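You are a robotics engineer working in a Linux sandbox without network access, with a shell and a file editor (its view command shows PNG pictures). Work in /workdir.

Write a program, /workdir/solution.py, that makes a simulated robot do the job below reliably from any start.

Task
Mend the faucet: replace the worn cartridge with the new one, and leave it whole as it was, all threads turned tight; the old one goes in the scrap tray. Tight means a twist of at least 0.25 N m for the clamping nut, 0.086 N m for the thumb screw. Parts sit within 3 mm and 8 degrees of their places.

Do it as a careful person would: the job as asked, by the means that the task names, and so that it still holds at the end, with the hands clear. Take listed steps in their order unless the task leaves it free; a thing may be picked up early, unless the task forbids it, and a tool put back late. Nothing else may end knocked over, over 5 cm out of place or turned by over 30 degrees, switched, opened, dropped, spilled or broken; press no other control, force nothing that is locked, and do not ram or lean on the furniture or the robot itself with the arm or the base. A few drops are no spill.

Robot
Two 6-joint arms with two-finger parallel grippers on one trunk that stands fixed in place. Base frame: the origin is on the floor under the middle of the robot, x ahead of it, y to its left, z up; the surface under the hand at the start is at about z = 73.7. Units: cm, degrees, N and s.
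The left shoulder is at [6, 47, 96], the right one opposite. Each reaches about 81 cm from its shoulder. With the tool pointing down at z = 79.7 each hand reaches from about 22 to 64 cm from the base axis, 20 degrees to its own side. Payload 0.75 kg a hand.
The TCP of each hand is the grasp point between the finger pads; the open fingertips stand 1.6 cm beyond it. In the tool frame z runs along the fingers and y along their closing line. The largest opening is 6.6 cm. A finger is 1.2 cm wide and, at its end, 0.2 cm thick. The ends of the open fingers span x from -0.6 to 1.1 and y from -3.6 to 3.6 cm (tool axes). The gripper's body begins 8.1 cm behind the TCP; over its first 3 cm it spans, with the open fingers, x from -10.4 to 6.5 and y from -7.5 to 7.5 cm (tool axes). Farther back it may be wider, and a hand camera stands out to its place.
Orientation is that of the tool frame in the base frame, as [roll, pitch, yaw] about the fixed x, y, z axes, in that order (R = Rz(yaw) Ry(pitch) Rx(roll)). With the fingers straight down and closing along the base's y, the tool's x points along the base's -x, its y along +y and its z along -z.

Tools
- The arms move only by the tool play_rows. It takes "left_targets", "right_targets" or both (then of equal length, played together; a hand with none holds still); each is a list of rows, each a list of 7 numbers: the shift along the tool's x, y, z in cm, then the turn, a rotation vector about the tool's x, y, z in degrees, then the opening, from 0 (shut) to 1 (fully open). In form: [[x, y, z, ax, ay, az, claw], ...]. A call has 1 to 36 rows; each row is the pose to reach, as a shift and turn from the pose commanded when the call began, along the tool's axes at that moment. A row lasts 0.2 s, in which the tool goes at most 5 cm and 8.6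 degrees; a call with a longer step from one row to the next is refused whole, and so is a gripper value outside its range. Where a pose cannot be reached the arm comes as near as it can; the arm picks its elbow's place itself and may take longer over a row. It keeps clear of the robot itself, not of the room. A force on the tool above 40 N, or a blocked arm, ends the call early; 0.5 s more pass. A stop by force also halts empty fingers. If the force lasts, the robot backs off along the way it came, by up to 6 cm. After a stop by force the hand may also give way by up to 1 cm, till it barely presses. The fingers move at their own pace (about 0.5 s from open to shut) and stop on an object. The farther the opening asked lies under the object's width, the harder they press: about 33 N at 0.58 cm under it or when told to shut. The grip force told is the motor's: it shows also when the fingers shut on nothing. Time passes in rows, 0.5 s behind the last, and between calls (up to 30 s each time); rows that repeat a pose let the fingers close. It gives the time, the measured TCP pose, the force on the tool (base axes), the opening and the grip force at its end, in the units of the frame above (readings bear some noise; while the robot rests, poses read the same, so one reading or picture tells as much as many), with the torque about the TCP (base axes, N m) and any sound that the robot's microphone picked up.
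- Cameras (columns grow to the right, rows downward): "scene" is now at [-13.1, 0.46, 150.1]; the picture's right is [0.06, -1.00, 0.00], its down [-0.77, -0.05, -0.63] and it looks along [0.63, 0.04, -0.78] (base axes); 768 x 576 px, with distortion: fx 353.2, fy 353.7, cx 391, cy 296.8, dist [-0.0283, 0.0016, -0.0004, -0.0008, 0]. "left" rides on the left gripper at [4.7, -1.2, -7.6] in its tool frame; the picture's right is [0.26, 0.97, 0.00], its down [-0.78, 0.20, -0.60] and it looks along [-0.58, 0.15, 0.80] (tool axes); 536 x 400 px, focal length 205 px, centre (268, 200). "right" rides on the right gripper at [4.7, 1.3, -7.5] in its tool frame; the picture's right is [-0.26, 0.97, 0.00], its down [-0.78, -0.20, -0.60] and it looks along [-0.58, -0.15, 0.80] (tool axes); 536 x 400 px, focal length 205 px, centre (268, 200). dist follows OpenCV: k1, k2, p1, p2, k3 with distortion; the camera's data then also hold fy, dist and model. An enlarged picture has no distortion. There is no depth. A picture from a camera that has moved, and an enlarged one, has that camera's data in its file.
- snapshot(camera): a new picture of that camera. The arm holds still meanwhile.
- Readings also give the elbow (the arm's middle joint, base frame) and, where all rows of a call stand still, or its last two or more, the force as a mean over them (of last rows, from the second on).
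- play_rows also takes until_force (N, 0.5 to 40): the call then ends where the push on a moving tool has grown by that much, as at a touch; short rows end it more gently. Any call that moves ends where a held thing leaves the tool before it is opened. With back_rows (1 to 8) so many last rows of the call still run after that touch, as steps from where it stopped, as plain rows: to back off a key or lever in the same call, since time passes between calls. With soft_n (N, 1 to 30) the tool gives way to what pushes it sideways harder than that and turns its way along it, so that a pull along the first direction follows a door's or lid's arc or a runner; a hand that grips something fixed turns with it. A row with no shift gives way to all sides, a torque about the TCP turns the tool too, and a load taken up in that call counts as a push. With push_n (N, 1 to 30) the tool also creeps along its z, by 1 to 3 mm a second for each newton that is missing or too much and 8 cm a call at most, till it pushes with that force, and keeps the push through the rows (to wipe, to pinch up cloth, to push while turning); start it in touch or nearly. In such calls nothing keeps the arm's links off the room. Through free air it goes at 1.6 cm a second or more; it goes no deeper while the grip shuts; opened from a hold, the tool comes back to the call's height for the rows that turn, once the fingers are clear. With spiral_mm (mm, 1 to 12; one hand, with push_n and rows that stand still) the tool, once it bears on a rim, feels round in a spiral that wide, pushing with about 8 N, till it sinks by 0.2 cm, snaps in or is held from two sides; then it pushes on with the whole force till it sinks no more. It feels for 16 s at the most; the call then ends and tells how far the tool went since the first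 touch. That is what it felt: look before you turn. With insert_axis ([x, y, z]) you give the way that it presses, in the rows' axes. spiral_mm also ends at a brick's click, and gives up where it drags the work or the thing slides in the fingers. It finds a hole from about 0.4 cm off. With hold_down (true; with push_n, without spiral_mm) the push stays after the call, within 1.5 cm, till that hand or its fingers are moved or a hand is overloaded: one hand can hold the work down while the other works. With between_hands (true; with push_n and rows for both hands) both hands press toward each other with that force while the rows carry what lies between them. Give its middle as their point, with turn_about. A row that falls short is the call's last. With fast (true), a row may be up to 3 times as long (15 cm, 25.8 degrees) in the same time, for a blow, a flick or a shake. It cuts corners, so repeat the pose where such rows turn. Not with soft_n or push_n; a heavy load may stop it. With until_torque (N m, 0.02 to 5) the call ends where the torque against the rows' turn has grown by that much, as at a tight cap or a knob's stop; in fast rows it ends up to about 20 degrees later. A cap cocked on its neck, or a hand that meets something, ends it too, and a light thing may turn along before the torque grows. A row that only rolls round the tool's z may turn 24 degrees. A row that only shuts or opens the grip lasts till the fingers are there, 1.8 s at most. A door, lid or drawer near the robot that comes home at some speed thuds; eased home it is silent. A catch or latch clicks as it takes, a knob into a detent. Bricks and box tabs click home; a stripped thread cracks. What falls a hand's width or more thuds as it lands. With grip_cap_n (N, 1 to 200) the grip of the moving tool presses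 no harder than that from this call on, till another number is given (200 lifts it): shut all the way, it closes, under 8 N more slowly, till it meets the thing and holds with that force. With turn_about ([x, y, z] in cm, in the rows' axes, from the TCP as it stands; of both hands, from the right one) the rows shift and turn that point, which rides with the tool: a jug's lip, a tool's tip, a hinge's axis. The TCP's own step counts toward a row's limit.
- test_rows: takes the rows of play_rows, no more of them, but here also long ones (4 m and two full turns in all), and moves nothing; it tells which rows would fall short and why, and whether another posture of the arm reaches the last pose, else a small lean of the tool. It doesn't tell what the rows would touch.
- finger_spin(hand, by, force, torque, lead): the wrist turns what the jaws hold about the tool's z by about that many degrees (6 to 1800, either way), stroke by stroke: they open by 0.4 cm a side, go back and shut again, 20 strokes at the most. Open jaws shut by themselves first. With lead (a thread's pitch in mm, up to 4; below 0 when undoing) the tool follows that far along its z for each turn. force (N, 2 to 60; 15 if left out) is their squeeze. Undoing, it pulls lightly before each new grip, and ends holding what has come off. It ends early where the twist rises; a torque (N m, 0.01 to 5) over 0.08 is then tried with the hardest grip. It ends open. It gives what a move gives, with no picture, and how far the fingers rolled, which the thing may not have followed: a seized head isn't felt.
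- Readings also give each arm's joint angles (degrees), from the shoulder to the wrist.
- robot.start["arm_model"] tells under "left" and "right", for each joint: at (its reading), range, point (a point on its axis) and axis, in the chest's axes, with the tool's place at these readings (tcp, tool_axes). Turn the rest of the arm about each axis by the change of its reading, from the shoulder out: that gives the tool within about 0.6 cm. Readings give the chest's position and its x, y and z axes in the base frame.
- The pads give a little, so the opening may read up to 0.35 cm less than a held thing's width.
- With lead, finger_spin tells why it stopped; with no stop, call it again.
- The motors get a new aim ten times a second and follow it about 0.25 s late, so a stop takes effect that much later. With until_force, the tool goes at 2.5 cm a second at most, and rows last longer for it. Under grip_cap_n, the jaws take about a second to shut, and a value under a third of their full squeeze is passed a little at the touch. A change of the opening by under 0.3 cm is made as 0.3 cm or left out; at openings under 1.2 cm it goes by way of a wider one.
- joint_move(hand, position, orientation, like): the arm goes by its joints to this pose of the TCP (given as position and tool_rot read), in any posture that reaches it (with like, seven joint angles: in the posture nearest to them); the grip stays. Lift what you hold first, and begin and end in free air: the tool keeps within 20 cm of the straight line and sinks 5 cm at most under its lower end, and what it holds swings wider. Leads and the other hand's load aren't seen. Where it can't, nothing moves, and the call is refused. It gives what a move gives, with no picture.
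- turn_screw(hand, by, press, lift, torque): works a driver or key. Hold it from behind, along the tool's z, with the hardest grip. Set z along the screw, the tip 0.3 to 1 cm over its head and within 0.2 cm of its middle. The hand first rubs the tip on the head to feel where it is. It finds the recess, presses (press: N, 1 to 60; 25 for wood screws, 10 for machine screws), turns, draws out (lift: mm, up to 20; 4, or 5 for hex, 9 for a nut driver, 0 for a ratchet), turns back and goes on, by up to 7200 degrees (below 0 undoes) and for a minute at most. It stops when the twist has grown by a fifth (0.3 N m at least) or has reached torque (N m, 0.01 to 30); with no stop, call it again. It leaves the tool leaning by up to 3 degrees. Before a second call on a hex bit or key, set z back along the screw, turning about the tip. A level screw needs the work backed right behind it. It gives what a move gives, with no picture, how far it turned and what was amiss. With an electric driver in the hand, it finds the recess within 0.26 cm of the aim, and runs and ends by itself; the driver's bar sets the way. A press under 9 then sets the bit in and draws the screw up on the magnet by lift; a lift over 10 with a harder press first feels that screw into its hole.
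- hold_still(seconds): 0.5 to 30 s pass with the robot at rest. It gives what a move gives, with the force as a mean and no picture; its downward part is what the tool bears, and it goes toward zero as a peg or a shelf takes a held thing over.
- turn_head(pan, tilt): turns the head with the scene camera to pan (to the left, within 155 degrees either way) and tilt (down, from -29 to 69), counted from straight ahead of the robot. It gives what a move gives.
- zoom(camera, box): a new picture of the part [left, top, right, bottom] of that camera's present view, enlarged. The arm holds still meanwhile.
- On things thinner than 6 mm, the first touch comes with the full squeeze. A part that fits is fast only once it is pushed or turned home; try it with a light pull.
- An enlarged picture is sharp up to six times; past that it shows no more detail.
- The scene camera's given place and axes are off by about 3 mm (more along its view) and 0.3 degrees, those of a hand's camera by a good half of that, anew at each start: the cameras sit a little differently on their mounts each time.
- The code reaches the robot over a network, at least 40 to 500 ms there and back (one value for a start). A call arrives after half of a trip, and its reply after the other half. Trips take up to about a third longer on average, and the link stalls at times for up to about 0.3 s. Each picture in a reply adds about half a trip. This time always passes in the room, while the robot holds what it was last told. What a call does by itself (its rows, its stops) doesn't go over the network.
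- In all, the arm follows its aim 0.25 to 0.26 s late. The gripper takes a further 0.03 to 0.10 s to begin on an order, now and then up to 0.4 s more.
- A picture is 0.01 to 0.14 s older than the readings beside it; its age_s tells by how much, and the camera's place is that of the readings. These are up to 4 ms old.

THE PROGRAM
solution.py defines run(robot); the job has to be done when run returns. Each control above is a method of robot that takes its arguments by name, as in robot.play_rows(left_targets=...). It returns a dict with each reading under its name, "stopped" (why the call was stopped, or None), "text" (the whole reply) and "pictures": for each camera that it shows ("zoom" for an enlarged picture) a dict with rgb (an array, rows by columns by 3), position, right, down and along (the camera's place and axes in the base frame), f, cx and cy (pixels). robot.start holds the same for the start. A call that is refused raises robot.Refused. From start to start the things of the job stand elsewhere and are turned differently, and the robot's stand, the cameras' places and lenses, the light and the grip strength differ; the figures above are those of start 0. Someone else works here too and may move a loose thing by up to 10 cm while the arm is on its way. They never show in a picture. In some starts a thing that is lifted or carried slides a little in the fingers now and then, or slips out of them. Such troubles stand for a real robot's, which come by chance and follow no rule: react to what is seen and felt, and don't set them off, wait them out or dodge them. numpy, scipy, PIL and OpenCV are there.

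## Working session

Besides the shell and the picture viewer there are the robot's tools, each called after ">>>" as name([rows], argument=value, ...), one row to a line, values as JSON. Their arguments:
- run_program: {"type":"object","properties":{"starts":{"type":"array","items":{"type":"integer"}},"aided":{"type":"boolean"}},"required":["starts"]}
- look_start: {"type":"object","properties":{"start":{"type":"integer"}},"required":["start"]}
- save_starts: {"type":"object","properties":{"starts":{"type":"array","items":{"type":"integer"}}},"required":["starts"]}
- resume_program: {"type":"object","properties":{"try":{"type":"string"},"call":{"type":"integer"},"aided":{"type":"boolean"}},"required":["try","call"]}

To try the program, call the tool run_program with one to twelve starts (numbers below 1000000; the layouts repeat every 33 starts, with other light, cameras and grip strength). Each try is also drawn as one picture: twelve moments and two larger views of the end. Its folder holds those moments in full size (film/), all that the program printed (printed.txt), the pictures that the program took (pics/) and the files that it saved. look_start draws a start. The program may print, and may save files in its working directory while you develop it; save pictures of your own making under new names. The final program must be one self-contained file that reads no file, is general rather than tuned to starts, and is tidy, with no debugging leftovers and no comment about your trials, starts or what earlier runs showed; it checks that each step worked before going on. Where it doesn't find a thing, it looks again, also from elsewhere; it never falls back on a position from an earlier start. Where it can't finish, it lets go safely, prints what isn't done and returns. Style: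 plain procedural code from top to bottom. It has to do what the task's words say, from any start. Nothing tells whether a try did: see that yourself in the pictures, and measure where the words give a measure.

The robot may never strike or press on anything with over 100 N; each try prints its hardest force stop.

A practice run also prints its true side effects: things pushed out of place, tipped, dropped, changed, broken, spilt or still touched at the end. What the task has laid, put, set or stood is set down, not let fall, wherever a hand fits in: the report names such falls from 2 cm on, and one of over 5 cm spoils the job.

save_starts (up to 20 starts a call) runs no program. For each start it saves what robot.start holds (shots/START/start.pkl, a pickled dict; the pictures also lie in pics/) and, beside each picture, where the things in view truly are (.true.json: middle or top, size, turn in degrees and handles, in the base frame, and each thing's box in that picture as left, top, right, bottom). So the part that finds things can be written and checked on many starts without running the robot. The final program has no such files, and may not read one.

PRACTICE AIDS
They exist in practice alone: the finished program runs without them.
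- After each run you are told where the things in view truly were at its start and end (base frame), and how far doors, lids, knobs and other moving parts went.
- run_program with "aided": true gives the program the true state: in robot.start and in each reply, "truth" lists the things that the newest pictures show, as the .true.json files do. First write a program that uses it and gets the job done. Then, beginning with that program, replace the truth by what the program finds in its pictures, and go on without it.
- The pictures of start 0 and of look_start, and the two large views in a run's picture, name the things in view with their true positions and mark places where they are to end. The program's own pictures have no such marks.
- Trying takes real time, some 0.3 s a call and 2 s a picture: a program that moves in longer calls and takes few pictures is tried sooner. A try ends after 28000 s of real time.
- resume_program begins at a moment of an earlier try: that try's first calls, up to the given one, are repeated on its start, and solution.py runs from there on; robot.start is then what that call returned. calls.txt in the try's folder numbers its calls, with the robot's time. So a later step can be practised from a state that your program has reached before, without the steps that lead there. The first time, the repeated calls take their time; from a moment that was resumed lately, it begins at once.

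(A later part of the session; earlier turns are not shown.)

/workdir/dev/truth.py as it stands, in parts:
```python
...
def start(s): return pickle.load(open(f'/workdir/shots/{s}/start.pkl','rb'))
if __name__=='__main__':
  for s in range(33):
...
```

```bash
cd /workdir && ls -R runs/003_start0 && cat runs/003_start0/calls.txt && head -c 7000 runs/003_start0/printed.txt
```

```text
runs/003_start0:
calls.txt
film
film.png
pics
printed.txt
solution.py

runs/003_start0/film:
00_0s.png
01_0s.png
02_0s.png
03_4s.png
04_4s.png
05_4s.png
06_4s.png
07_4s.png
08_4s.png
09_7s.png
10_7s.png
11_7s.png

runs/003_start0/pics:
000_left.json
000_left.png
000_right.json
000_right.png
000_scene.json
000_scene.png
003_scene.json
003_scene.png
004_zoom.json
004_zoom.png
005_zoom.json
005_zoom.png
006_zoom.json
006_zoom.png
007_zoom.json
007_zoom.png
008_zoom.json
008_zoom.png
009_zoom.json
009_zoom.png
010_zoom.json
010_zoom.png
011_zoom.json
011_zoom.png
012_zoom.json
012_zoom.png
1 1.9 s joint_move
2 4.1 s joint_move
3 4.2 s snapshot
4 4.4 s zoom
5 4.7 s zoom
6 4.9 s zoom
7 5.1 s zoom
8 5.3 s zoom
9 5.5 s zoom
10 5.7 s zoom
11 5.9 s zoom
12 6.2 s zoom
13 7.1 s play_rows
['Refused', 'start']
t: 1.9
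left_position: [30.19, 49.94, 111.67]
left_tool_rot: [-179.8, -1.2, 179.9]
left_force: [8.0, 0.3, 7.2]
left_torque: [-0.12, 0.27, 0.01]
left_grip_width: 6.59
left_grasp_force: 0.1
left_joint angles: [-6.9, -20.1, 0.0, 99.7, 0.0, 101.6, -7.1]
left_elbow: [1.3, 46.39, 126.21]
right_position: [28.65, -2.77, 107.77]
right_tool_rot: [-179.1, -0.7, -179.7]
right_force: [-8.2, -16.2, -9.7]
right_torque: [0.21, -0.21, -0.03]
right_grip_width: 6.59
right_grasp_force: 0.0
right_joint angles: [62.8, 34.6, 0.0, 35.0, 0.3, 111.5, 62.5]
right_elbow: [15.99, -27.5, 117.28]
chest position: [-0.01, -0.0, 96.0]
chest axes: [[1.0, 0.0, 0.0], [0.0, 1.0, 0.0], [0.0, 0.0, 1.0]]
head pan, tilt: [3.5, 50.9]
['stopped', 'text', 't', 'left_position', 'left_tool_rot', 'left_force', 'left_torque', 'left_grip_width', 'left_grasp_force', 'left_joint angles', 'left_elbow', 'right_position', 'right_tool_rot', 'right_force', 'right_torque', 'right_grip_width', 'right_grasp_force', 'right_joint angles', 'right_elbow', 'chest position', 'chest axes', 'head pan, tilt', 'truth', 'pictures'] []
t: 4.1
left_position: [30.18, 49.93, 111.66]
left_tool_rot: [-179.8, -1.2, 179.9]
left_force: [8.4, 1.4, 4.9]
left_torque: [-0.07, 0.27, 0.0]
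left_grip_width: 6.59
left_grasp_force: 0.1
left_joint angles: [-6.9, -20.1, 0.0, 99.7, 0.0, 101.6, -7.1]
left_elbow: [1.3, 46.39, 126.21]
right_position: [30.21, -50.0, 111.6]
right_tool_rot: [180.0, -0.9, -179.9]
right_force: [7.2, 0.0, 6.2]
right_torque: [-0.05, 0.28, -0.06]
right_grip_width: 6.59
right_grasp_force: 0.1
right_joint angles: [-7.0, -20.2, 0.0, 99.9, -0.1, 101.3, -7.1]
right_elbow: [1.2, -46.41, 126.21]
chest position: [-0.01, -0.0, 96.0]
chest axes: [[1.0, -0.0001, 0.0], [0.0001, 1.0, 0.0], [0.0, 0.0, 1.0]]
head pan, tilt: [3.5, 50.9]
taken
3.58 times; it has an f, cx and cy of its own
{'position': array([-13.1 ,   0.46, 150.1 ]), 'right': array([ 0.0605, -0.9982,  0.    ]), 'down': array([-0.7742, -0.0469, -0.6312]), 'along': array([ 0.6301,  0.0382, -0.7756]), 'f': 1264.1, 'cx': 242.6, 'cy': 492.7, 'age_s': 0.025, 'rgb': (576, 768, 3)}
7.15 times; it has an f, cx and cy of its own
{'position': array([-13.1 ,   0.46, 150.1 ]), 'right': array([ 0.0605, -0.9982,  0.    ]), 'down': array([-0.7742, -0.0469, -0.6312]), 'along': array([ 0.6301,  0.0382, -0.7756]), 'f': 2526.9, 'cx': 354.7, 'cy': 945.8, 'age_s': 0.045, 'rgb': (576, 768, 3)}
7.12 times; it has an f, cx and cy of its own
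{'position': array([-13.1 ,   0.46, 150.1 ]), 'right': array([ 0.0605, -0.9982,  0.    ]), 'down': array([-0.7742, -0.0469, -0.6312]), 'along': array([ 0.6301,  0.0382, -0.7756]), 'f': 2516.0, 'cx': -183.1, 'cy': 944.9, 'age_s': 0.031, 'rgb': (576, 768, 3)}
7.20 times; it has an f, cx and cy of its own
{'position': array([-13.1 ,   0.46, 150.1 ]), 'right': array([ 0.0605, -0.9982,  0.    ]), 'down': array([-0.7742, -0.0469, -0.6312]), 'along': array([ 0.6301,  0.0382, -0.7756]), 'f': 2543.3, 'cx': 354.9, 'cy': 444.7, 'age_s': 0.041, 'rgb': (576, 768, 3)}
7.17 times; it has an f, cx and cy of its own
{'position': array([-13.1 ,   0.46, 150.1 ]), 'right': array([ 0.0605, -0.9982,  0.    ]), 'down': array([-0.7742, -0.0469, -0.6312]), 'along': array([ 0.6301,  0.0382, -0.7756]), 'f': 2532.3, 'cx': -185.0, 'cy': 444.6, 'age_s': 0.051, 'rgb': (576, 768, 3)}
5.75 times; it has an f, cx and cy of its own
{'position': array([-13.1 ,   0.46, 150.1 ]), 'right': array([ 0.0605, -0.9982,  0.    ]), 'down': array([-0.7742, -0.0469, -0.6312]), 'along': array([ 0.6301,  0.0382, -0.7756]), 'f': 2032.0, 'cx': 620.5, 'cy': 211.5, 'age_s': 0.038, 'rgb': (576, 768, 3)}
9.00 times; it has an f, cx and cy of its own
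{'position': array([-13.1 ,   0.46, 150.1 ]), 'right': array([ 0.0605, -0.9982,  0.    ]), 'down': array([-0.7742, -0.0469, -0.6312]), 'along': array([ 0.6301,  0.0382, -0.7756]), 'f': 3177.4, 'cx': 780.0, 'cy': 376.1, 'age_s': 0.047, 'rgb': (576, 768, 3)}
11.49 times; it has an f, cx and cy of its own
{'position': array([-13.1 ,   0.46, 150.1 ]), 'right': array([ 0.0605, -0.9982,  0.    ]), 'down': array([-0.7742, -0.0469, -0.6312]), 'along': array([ 0.6301,  0.0382, -0.7756]), 'f': 4057.0, 'cx': 568.2, 'cy': -553.1, 'age_s': 0.024, 'rgb': (576, 768, 3)}
11.41 times; it has an f, cx and cy of its own
{'position': array([-13.1 ,   0.46, 150.1 ]), 'right': array([ 0.0605, -0.9982,  0.    ]), 'down': array([-0.7742, -0.0469, -0.6312]), 'along': array([ 0.6301,  0.0382, -0.7756]), 'f': 4029.0, 'cx': 1920.4, 'cy': -436.6, 'age_s': 0.044, 'rgb': (576, 768, 3)}
t: 7.1
left_position: [30.18, 49.94, 111.66]
left_tool_rot: [-179.8, -1.2, 179.9]
left_force: [10.1, 0.0, 7.0]
left_mean force: [8.55, 0.52, 6.23]
left_torque: [-0.04, 0.32, -0.02]
left_grip_width: 6.59
left_grasp_force: 0.0
left_joint angles: [-6.9, -20.1, 0.0, 99.7, 0.0, 101.6, -7.1]
left_elbow: [1.3, 46.39, 126.21]
right_position: [30.18, -49.99, 111.62]
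right_tool_rot: [180.0, -0.9, -179.9]
right_force: [7.4, -0.6, 6.2]
right_mean force: [7.91, -0.56, 5.56]
right_torque: [-0.08, 0.14, -0.04]
right_grip_width: 6.59
right_grasp_force: 0.0
right_joint angles: [-7.0, -20.3, 0.0, 100.0, -0.1, 101.3, -7.1]
right_elbow: [1.2, -46.41, 126.21]
left joints allow a turn about the tool's z of: [160.0, -180.0]
chest position: [-0.01, -0.0, 96.0]
chest axes: [[1.0, 0.0, 0.0], [0.0, 1.0, 0.0], [0.0, 0.0, 1.0]]
head pan, tilt: [3.5, 50.9]
['stopped', 'text', 't', 'left_position', 'left_tool_rot', 'left_force', 'left_mean force', 'left_torque', 'left_grip_width', 'left_grasp_force', 'left_joint angles', 'left_elbow', 'right_position', 'right_tool_rot', 'right_force', 'right_mean force', 'right_torque', 'right_grip_width', 'right_grasp_force', 'right_joint angles', 'right_elbow', "left joints allow a turn about the tool's z of", 'chest position', 'chest axes', 'head pan, tilt', 'truth', 'pictures'] []
[{'name': 'new cartridge', 'centre': [24.6, 6.8, 77.0], 'size': [3.6, 3.0, 6.6], 'yaw': -55.0, 'tilt': 0, 'foot_top_z': [73.7, 80.3]}, {'name': 'faucet lever', 'centre': [35.5, 14.4, 92.4], 'size': [3.8, 10.4, 3.1], 'yaw': -96.0, 'tilt': 0, 'foot_top_z': [90.8, 94.0]}, {'name': 'dome shroud', 'centre': [38.8, 14.0, 88.8], 'size': [5.0, 5.0, 3.5], 'yaw': -96.0, 'tilt': 0, 'foot_top_z': [87.1, 90.6]}, {'name': 'thumb screw', 'centre': [38.8, 14.0, 93.4], 'size': [1.8, 1.8, 2.5], 'yaw': -96.0, 'tilt': 0, 'foot_top_z': [92.1, 94.6]}, {'name': 'scrap', 'top': [33.6, -10.4, 74.1], 'size': [12.4, 9.4], 'yaw': 138.0}, {'name': 'drilled block', 'centre': [26.0, 35.5, 74.8], 'size': [7.0, 4.5, 2.2], 'yaw': -96.0, 'tilt': 0, 'foot_top_z': [73.7, 75.9]}, {'name': 'dehumidifier switch', 'centre': [39.9, -47.4, 72.9], 'handles': [[39.6, -47.4, 73.5]], 'moves':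 'turns', 'axis': [0.1, 0.99, 0.0], 'pivot': [40.4, -47.5, 71.7], 'now': -0.0, 'shut_open': [0.0, 50.0]}, {'name': 'humidity dial', 'centre': [38.0, -70.4, 72.7], 'handles': [[38.0, -70.4, 73.5]], 'moves': 'turns', 'axis': [0.0, 0.0, -1.0], 'pivot': [38.0, -70.4, 71.7], 'now': 0.0, 'shut_o
```

View /workdir/runs/003_start0/film.png

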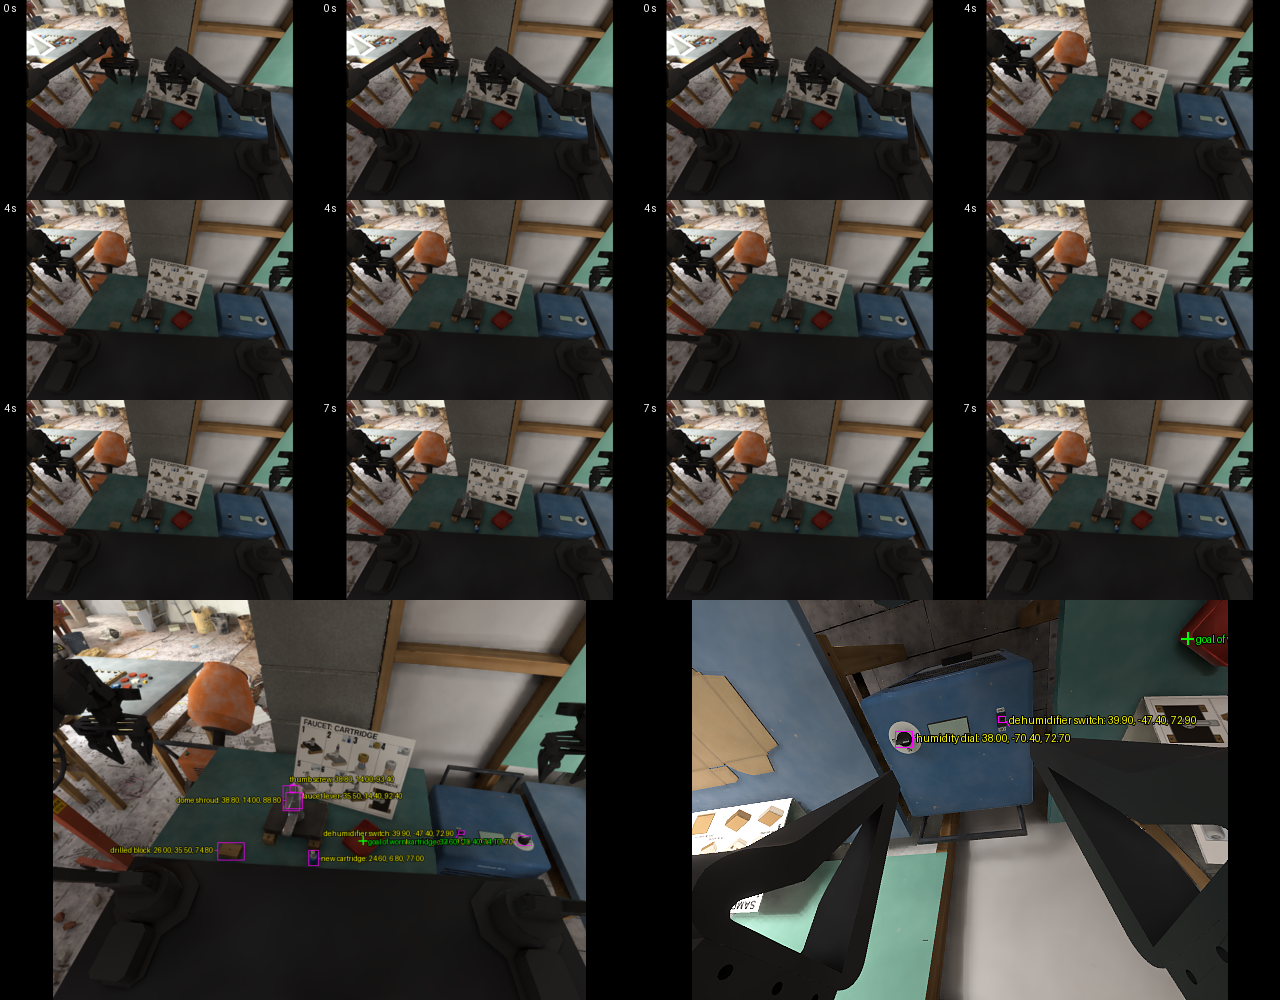

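View /workdir/runs/003_start0/pics/004_zoom.png

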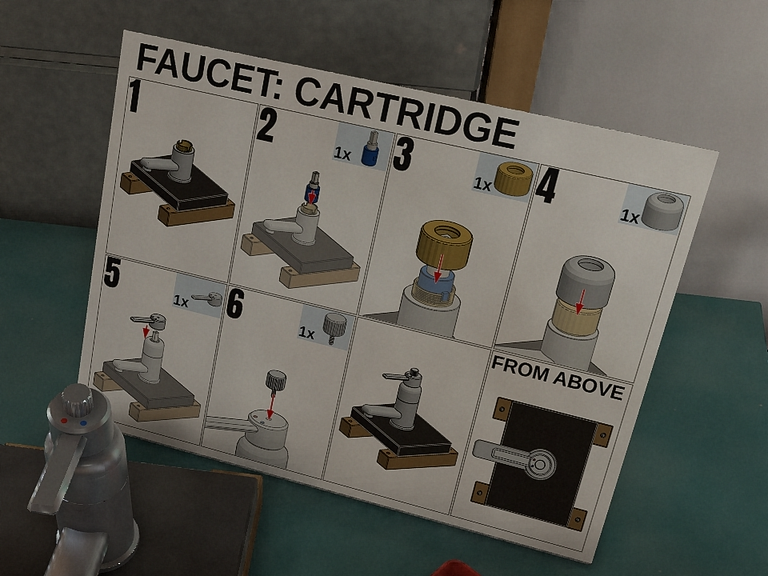

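View /workdir/runs/003_start0/pics/005_zoom.png

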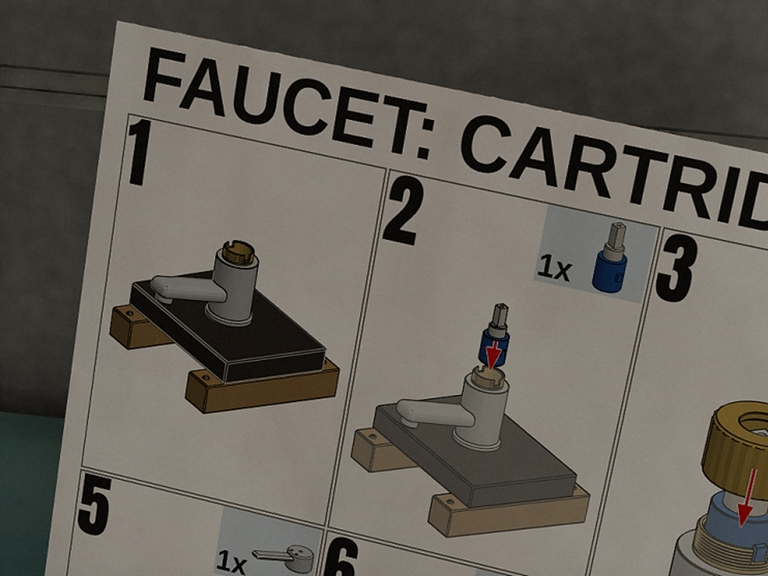

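View /workdir/runs/003_start0/pics/006_zoom.png

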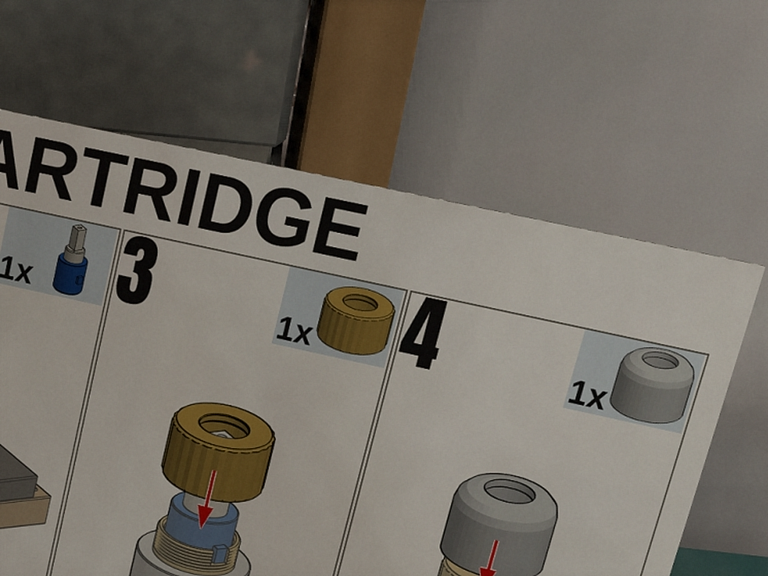

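View /workdir/runs/003_start0/pics/009_zoom.png

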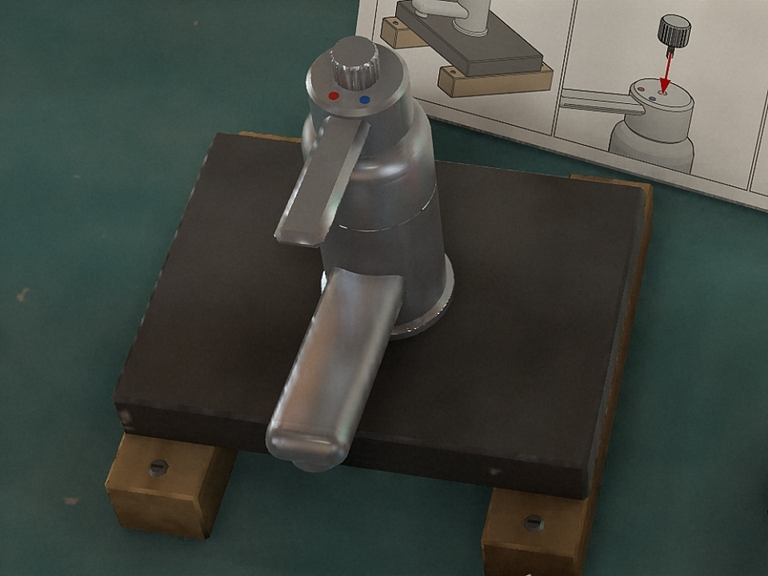

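View /workdir/runs/003_start0/pics/010_zoom.png

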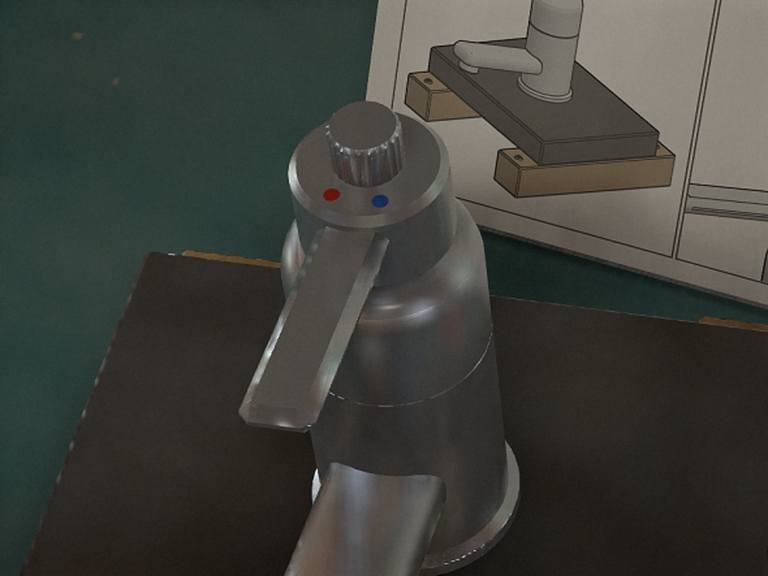

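View /workdir/runs/003_start0/pics/011_zoom.png

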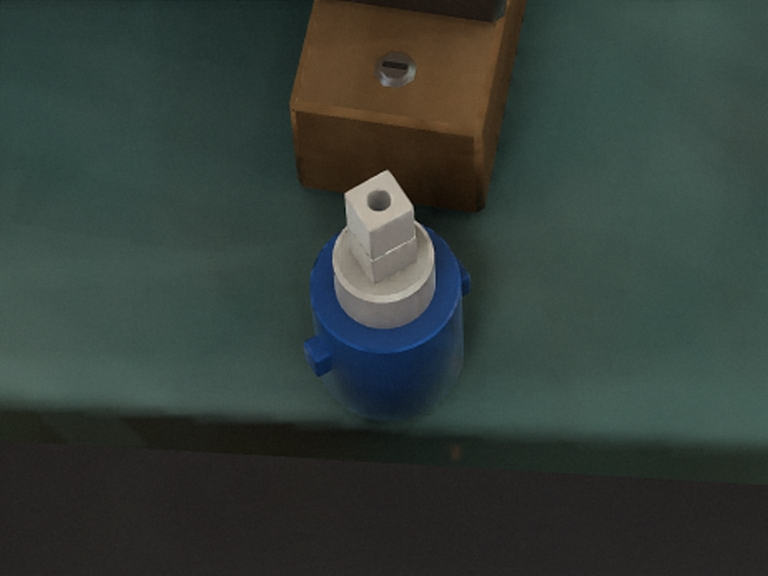

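View /workdir/runs/003_start0/pics/012_zoom.png

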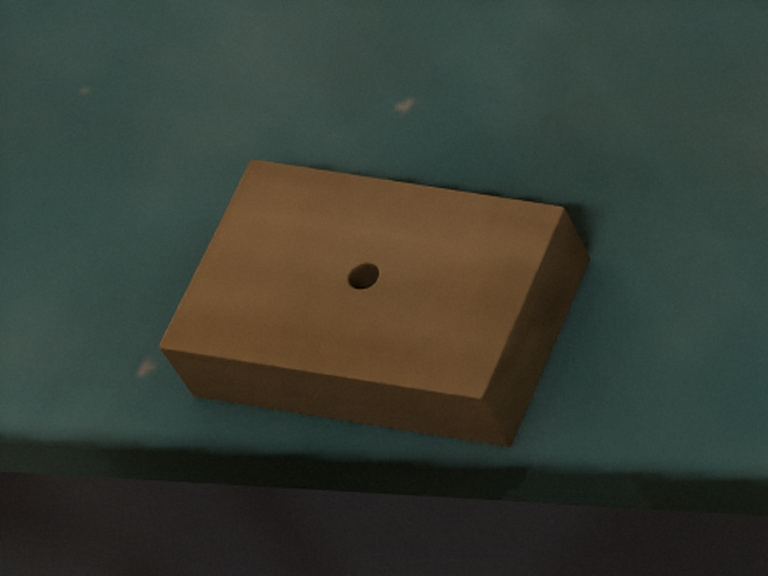

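```bash
cd /workdir && mkdir -p tmp && cat > dev/mont.py <<'E'
import cv2,numpy as np,sys
def mont(ims,cols,w=None,labels=None):
    ims=[cv2.imread(i) if isinstance(i,str) else i for i in ims]
    if w is None: w=ims[0].shape[1]
    ims=[cv2.resize(i,(w,int(i.shape[0]*w/i.shape[1])),interpolation=cv2.INTER_AREA if w<i.shape[1] else cv2.INTER_CUBIC) for i in ims]
    h=max(i.shape[0] for i in ims)
    rows=(len(ims)+cols-1)//cols
    o=np.zeros((rows*h,cols*w,3),np.uint8)
    for k,i in enumerate(ims):
        if i.ndim==2: i=cv2.cvtColor(i,cv2.COLOR_GRAY2BGR)
        i=i.copy()
        if labels: cv2.putText(i,str(labels[k]),(4,16),0,0.5,(0,255,255),1)
        o[k//cols*h:k//cols*h+i.shape[0],k%cols*w:k%cols*w+w]=i
    return o
if __name__=='__main__':
    out,cols,w=sys.argv[1],int(sys.argv[2]),int(sys.argv[3])
    fs=sys.argv[4:]
    cv2.imwrite(out,mont(fs,cols,w,['/'.join(f.replace('/pics','').split('/')[-2:]) for f in fs]))
E
python3 dev/mont.py tmp/a.png 3 600 shots/{1,2,3,4,5,6,7,8,9}/pics/000_scene.png
python3 dev/mont.py tmp/b.png 4 480 shots/{10,11,12,13,14,15,16,17,18,19,20,21}/pics/000_scene.png
python3 dev/mont.py tmp/c.png 4 480 shots/{22,23,24,25,26,27,28,29,30,31,32}/pics/000_scene.png
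```

```text
(no output)
```

View /workdir/tmp/a.png

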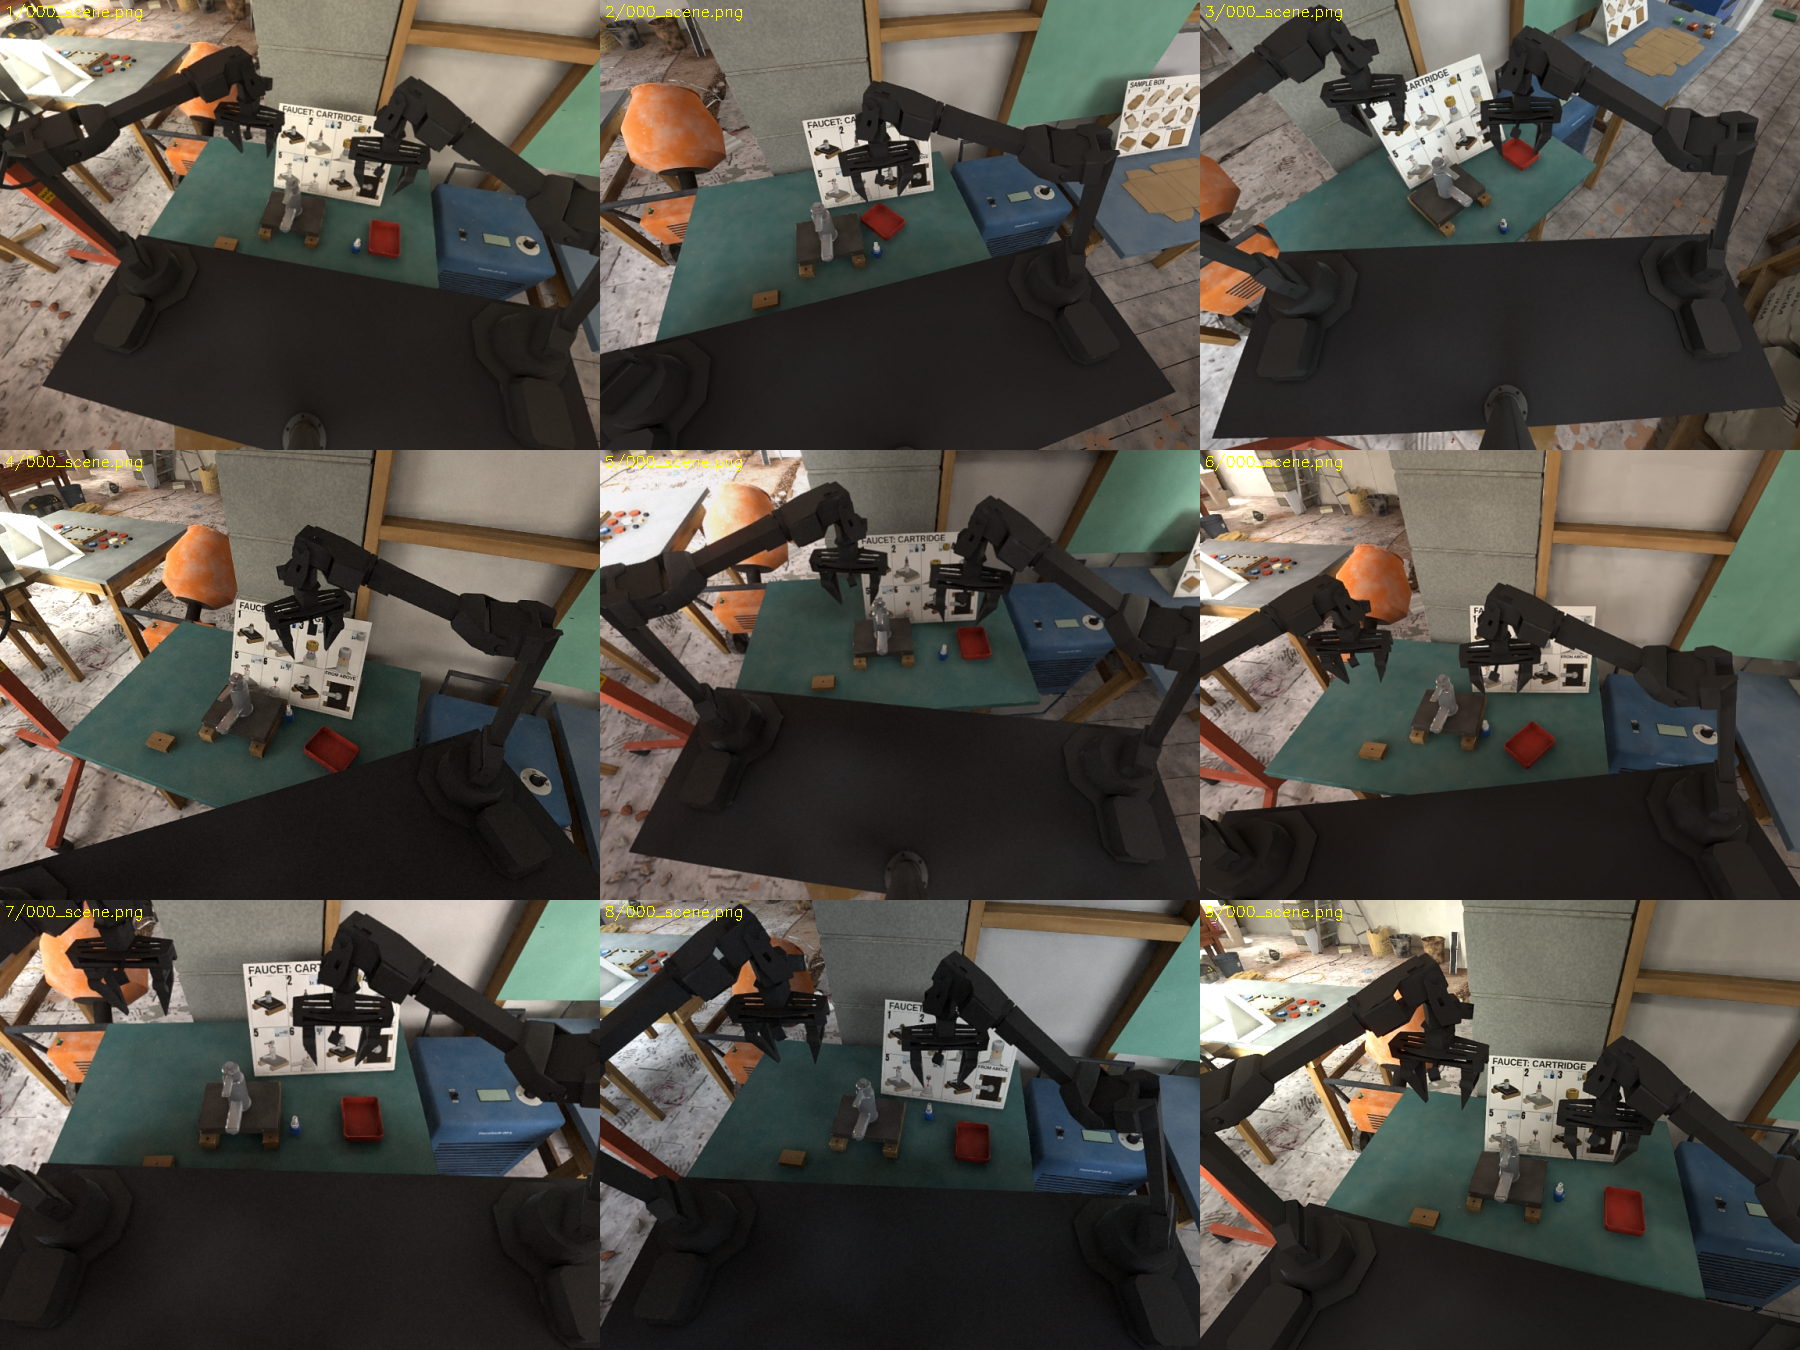

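View /workdir/tmp/b.png

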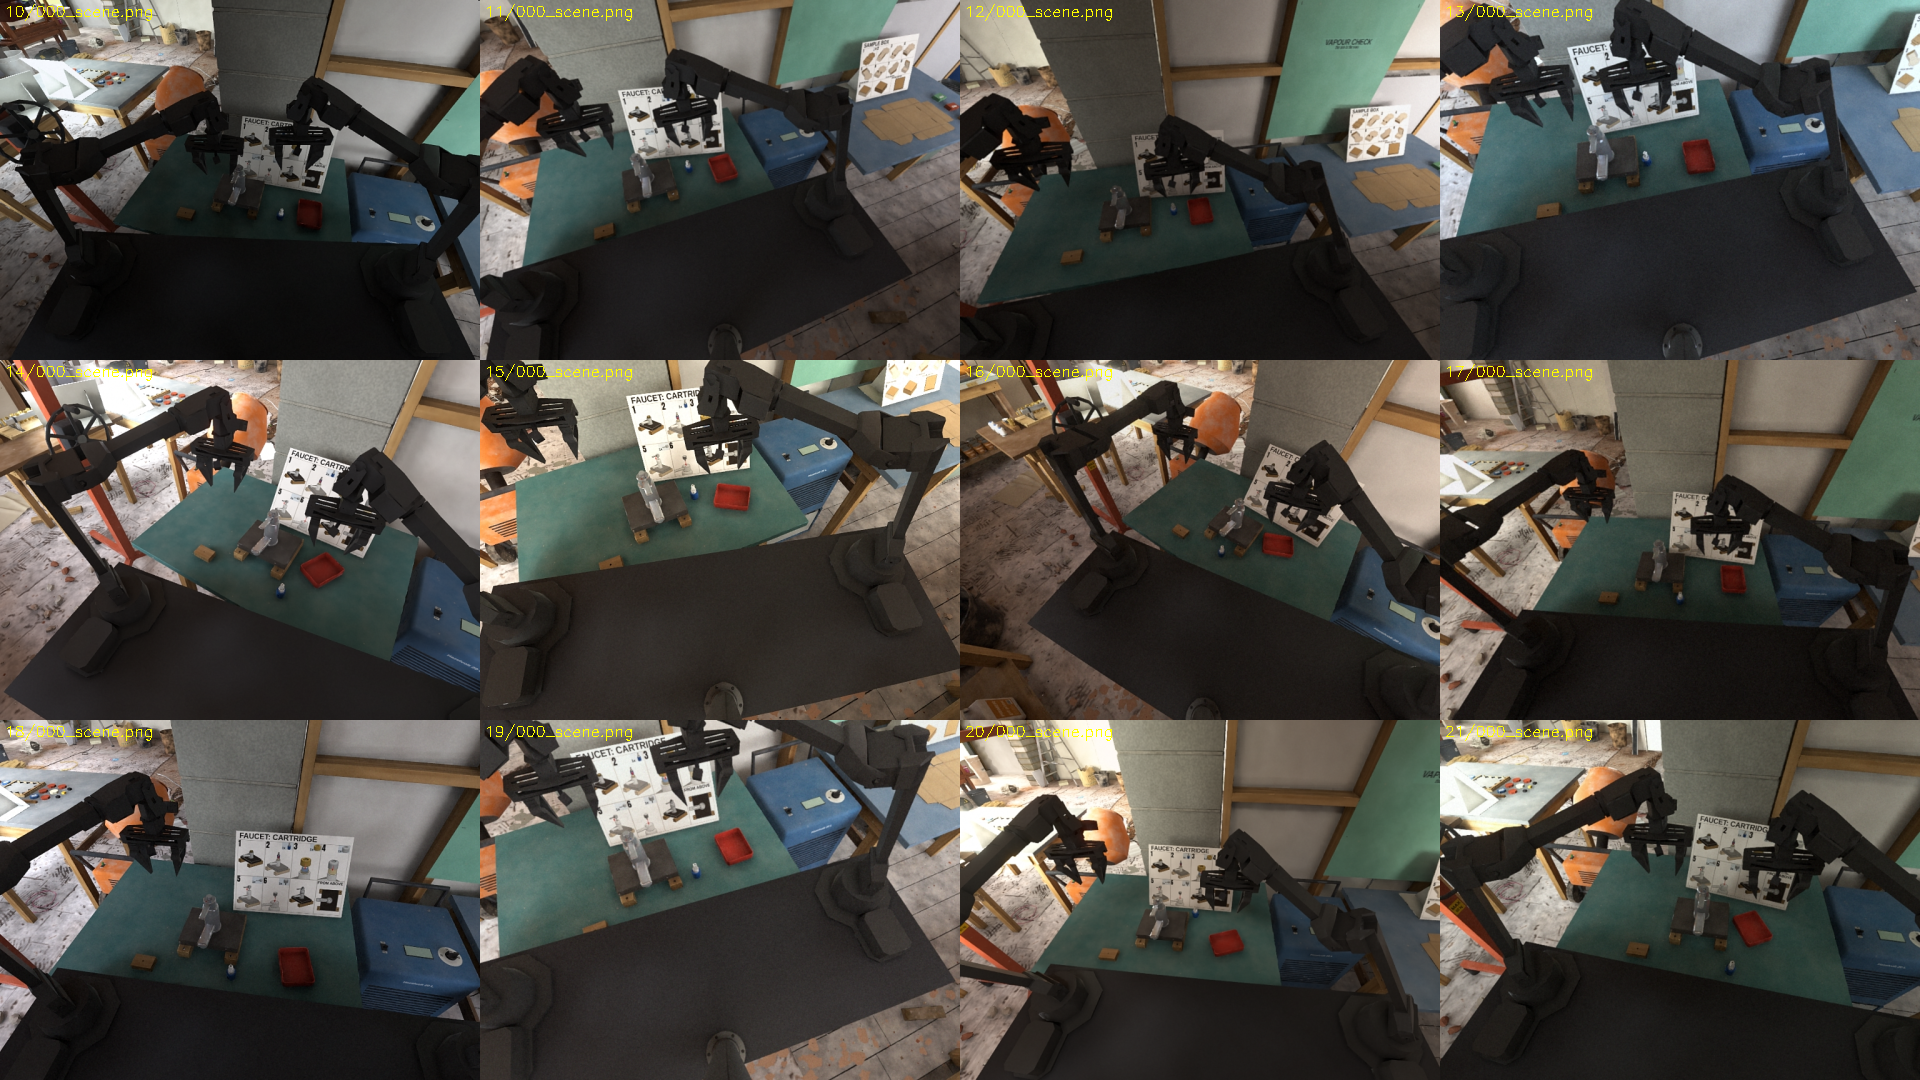

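View /workdir/tmp/c.png

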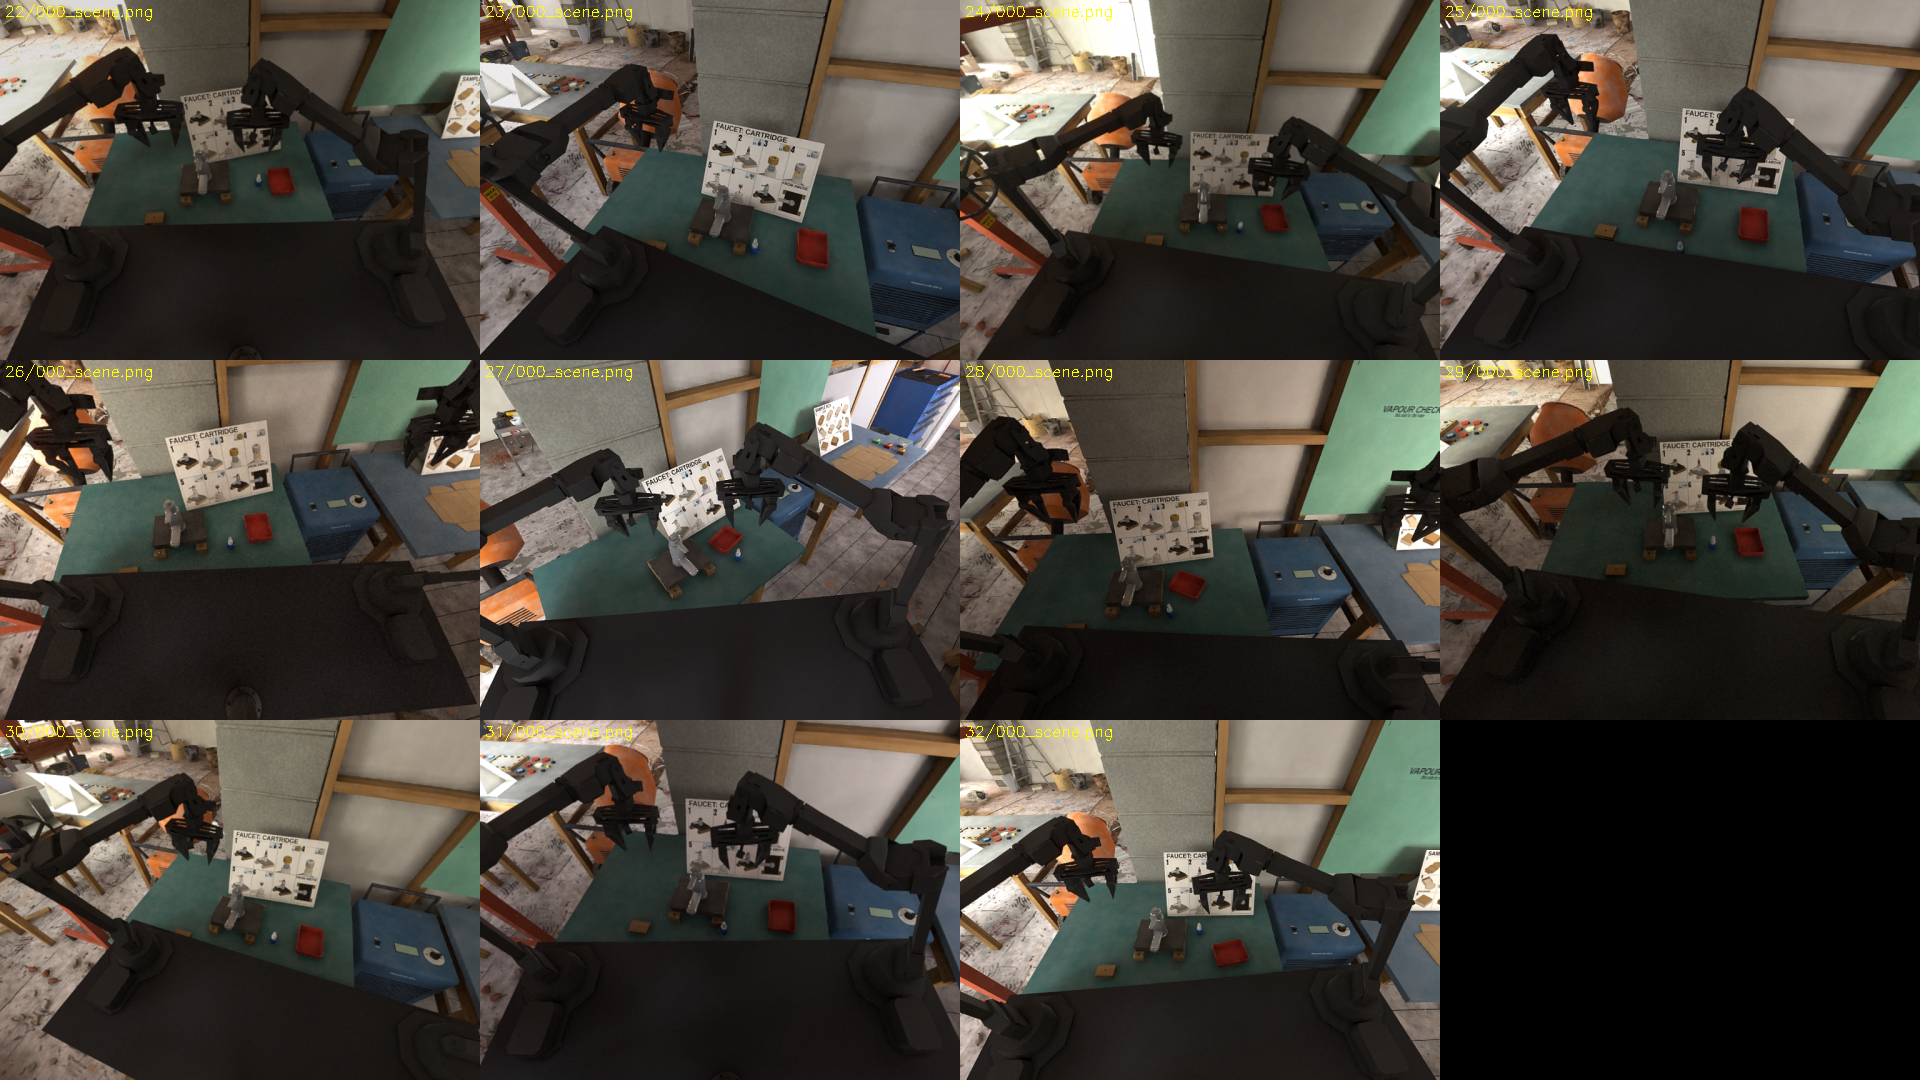

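>>> save_starts(starts=[33,37,70,36,1000,5003])

```text
shots/33: start.pkl, pics/000_scene.true.json, pics/000_right.true.json, pics/000_left.true.json
shots/37: start.pkl, pics/000_scene.true.json, pics/000_right.true.json, pics/000_left.true.json
shots/70: start.pkl, pics/000_scene.true.json, pics/000_right.true.json, pics/000_left.true.json
shots/36: start.pkl, pics/000_scene.true.json, pics/000_right.true.json, pics/000_left.true.json
shots/1000: start.pkl, pics/000_scene.true.json, pics/000_right.true.json, pics/000_left.true.json
shots/5003: start.pkl, pics/000_scene.true.json, pics/000_right.true.json, pics/000_left.true.json
```

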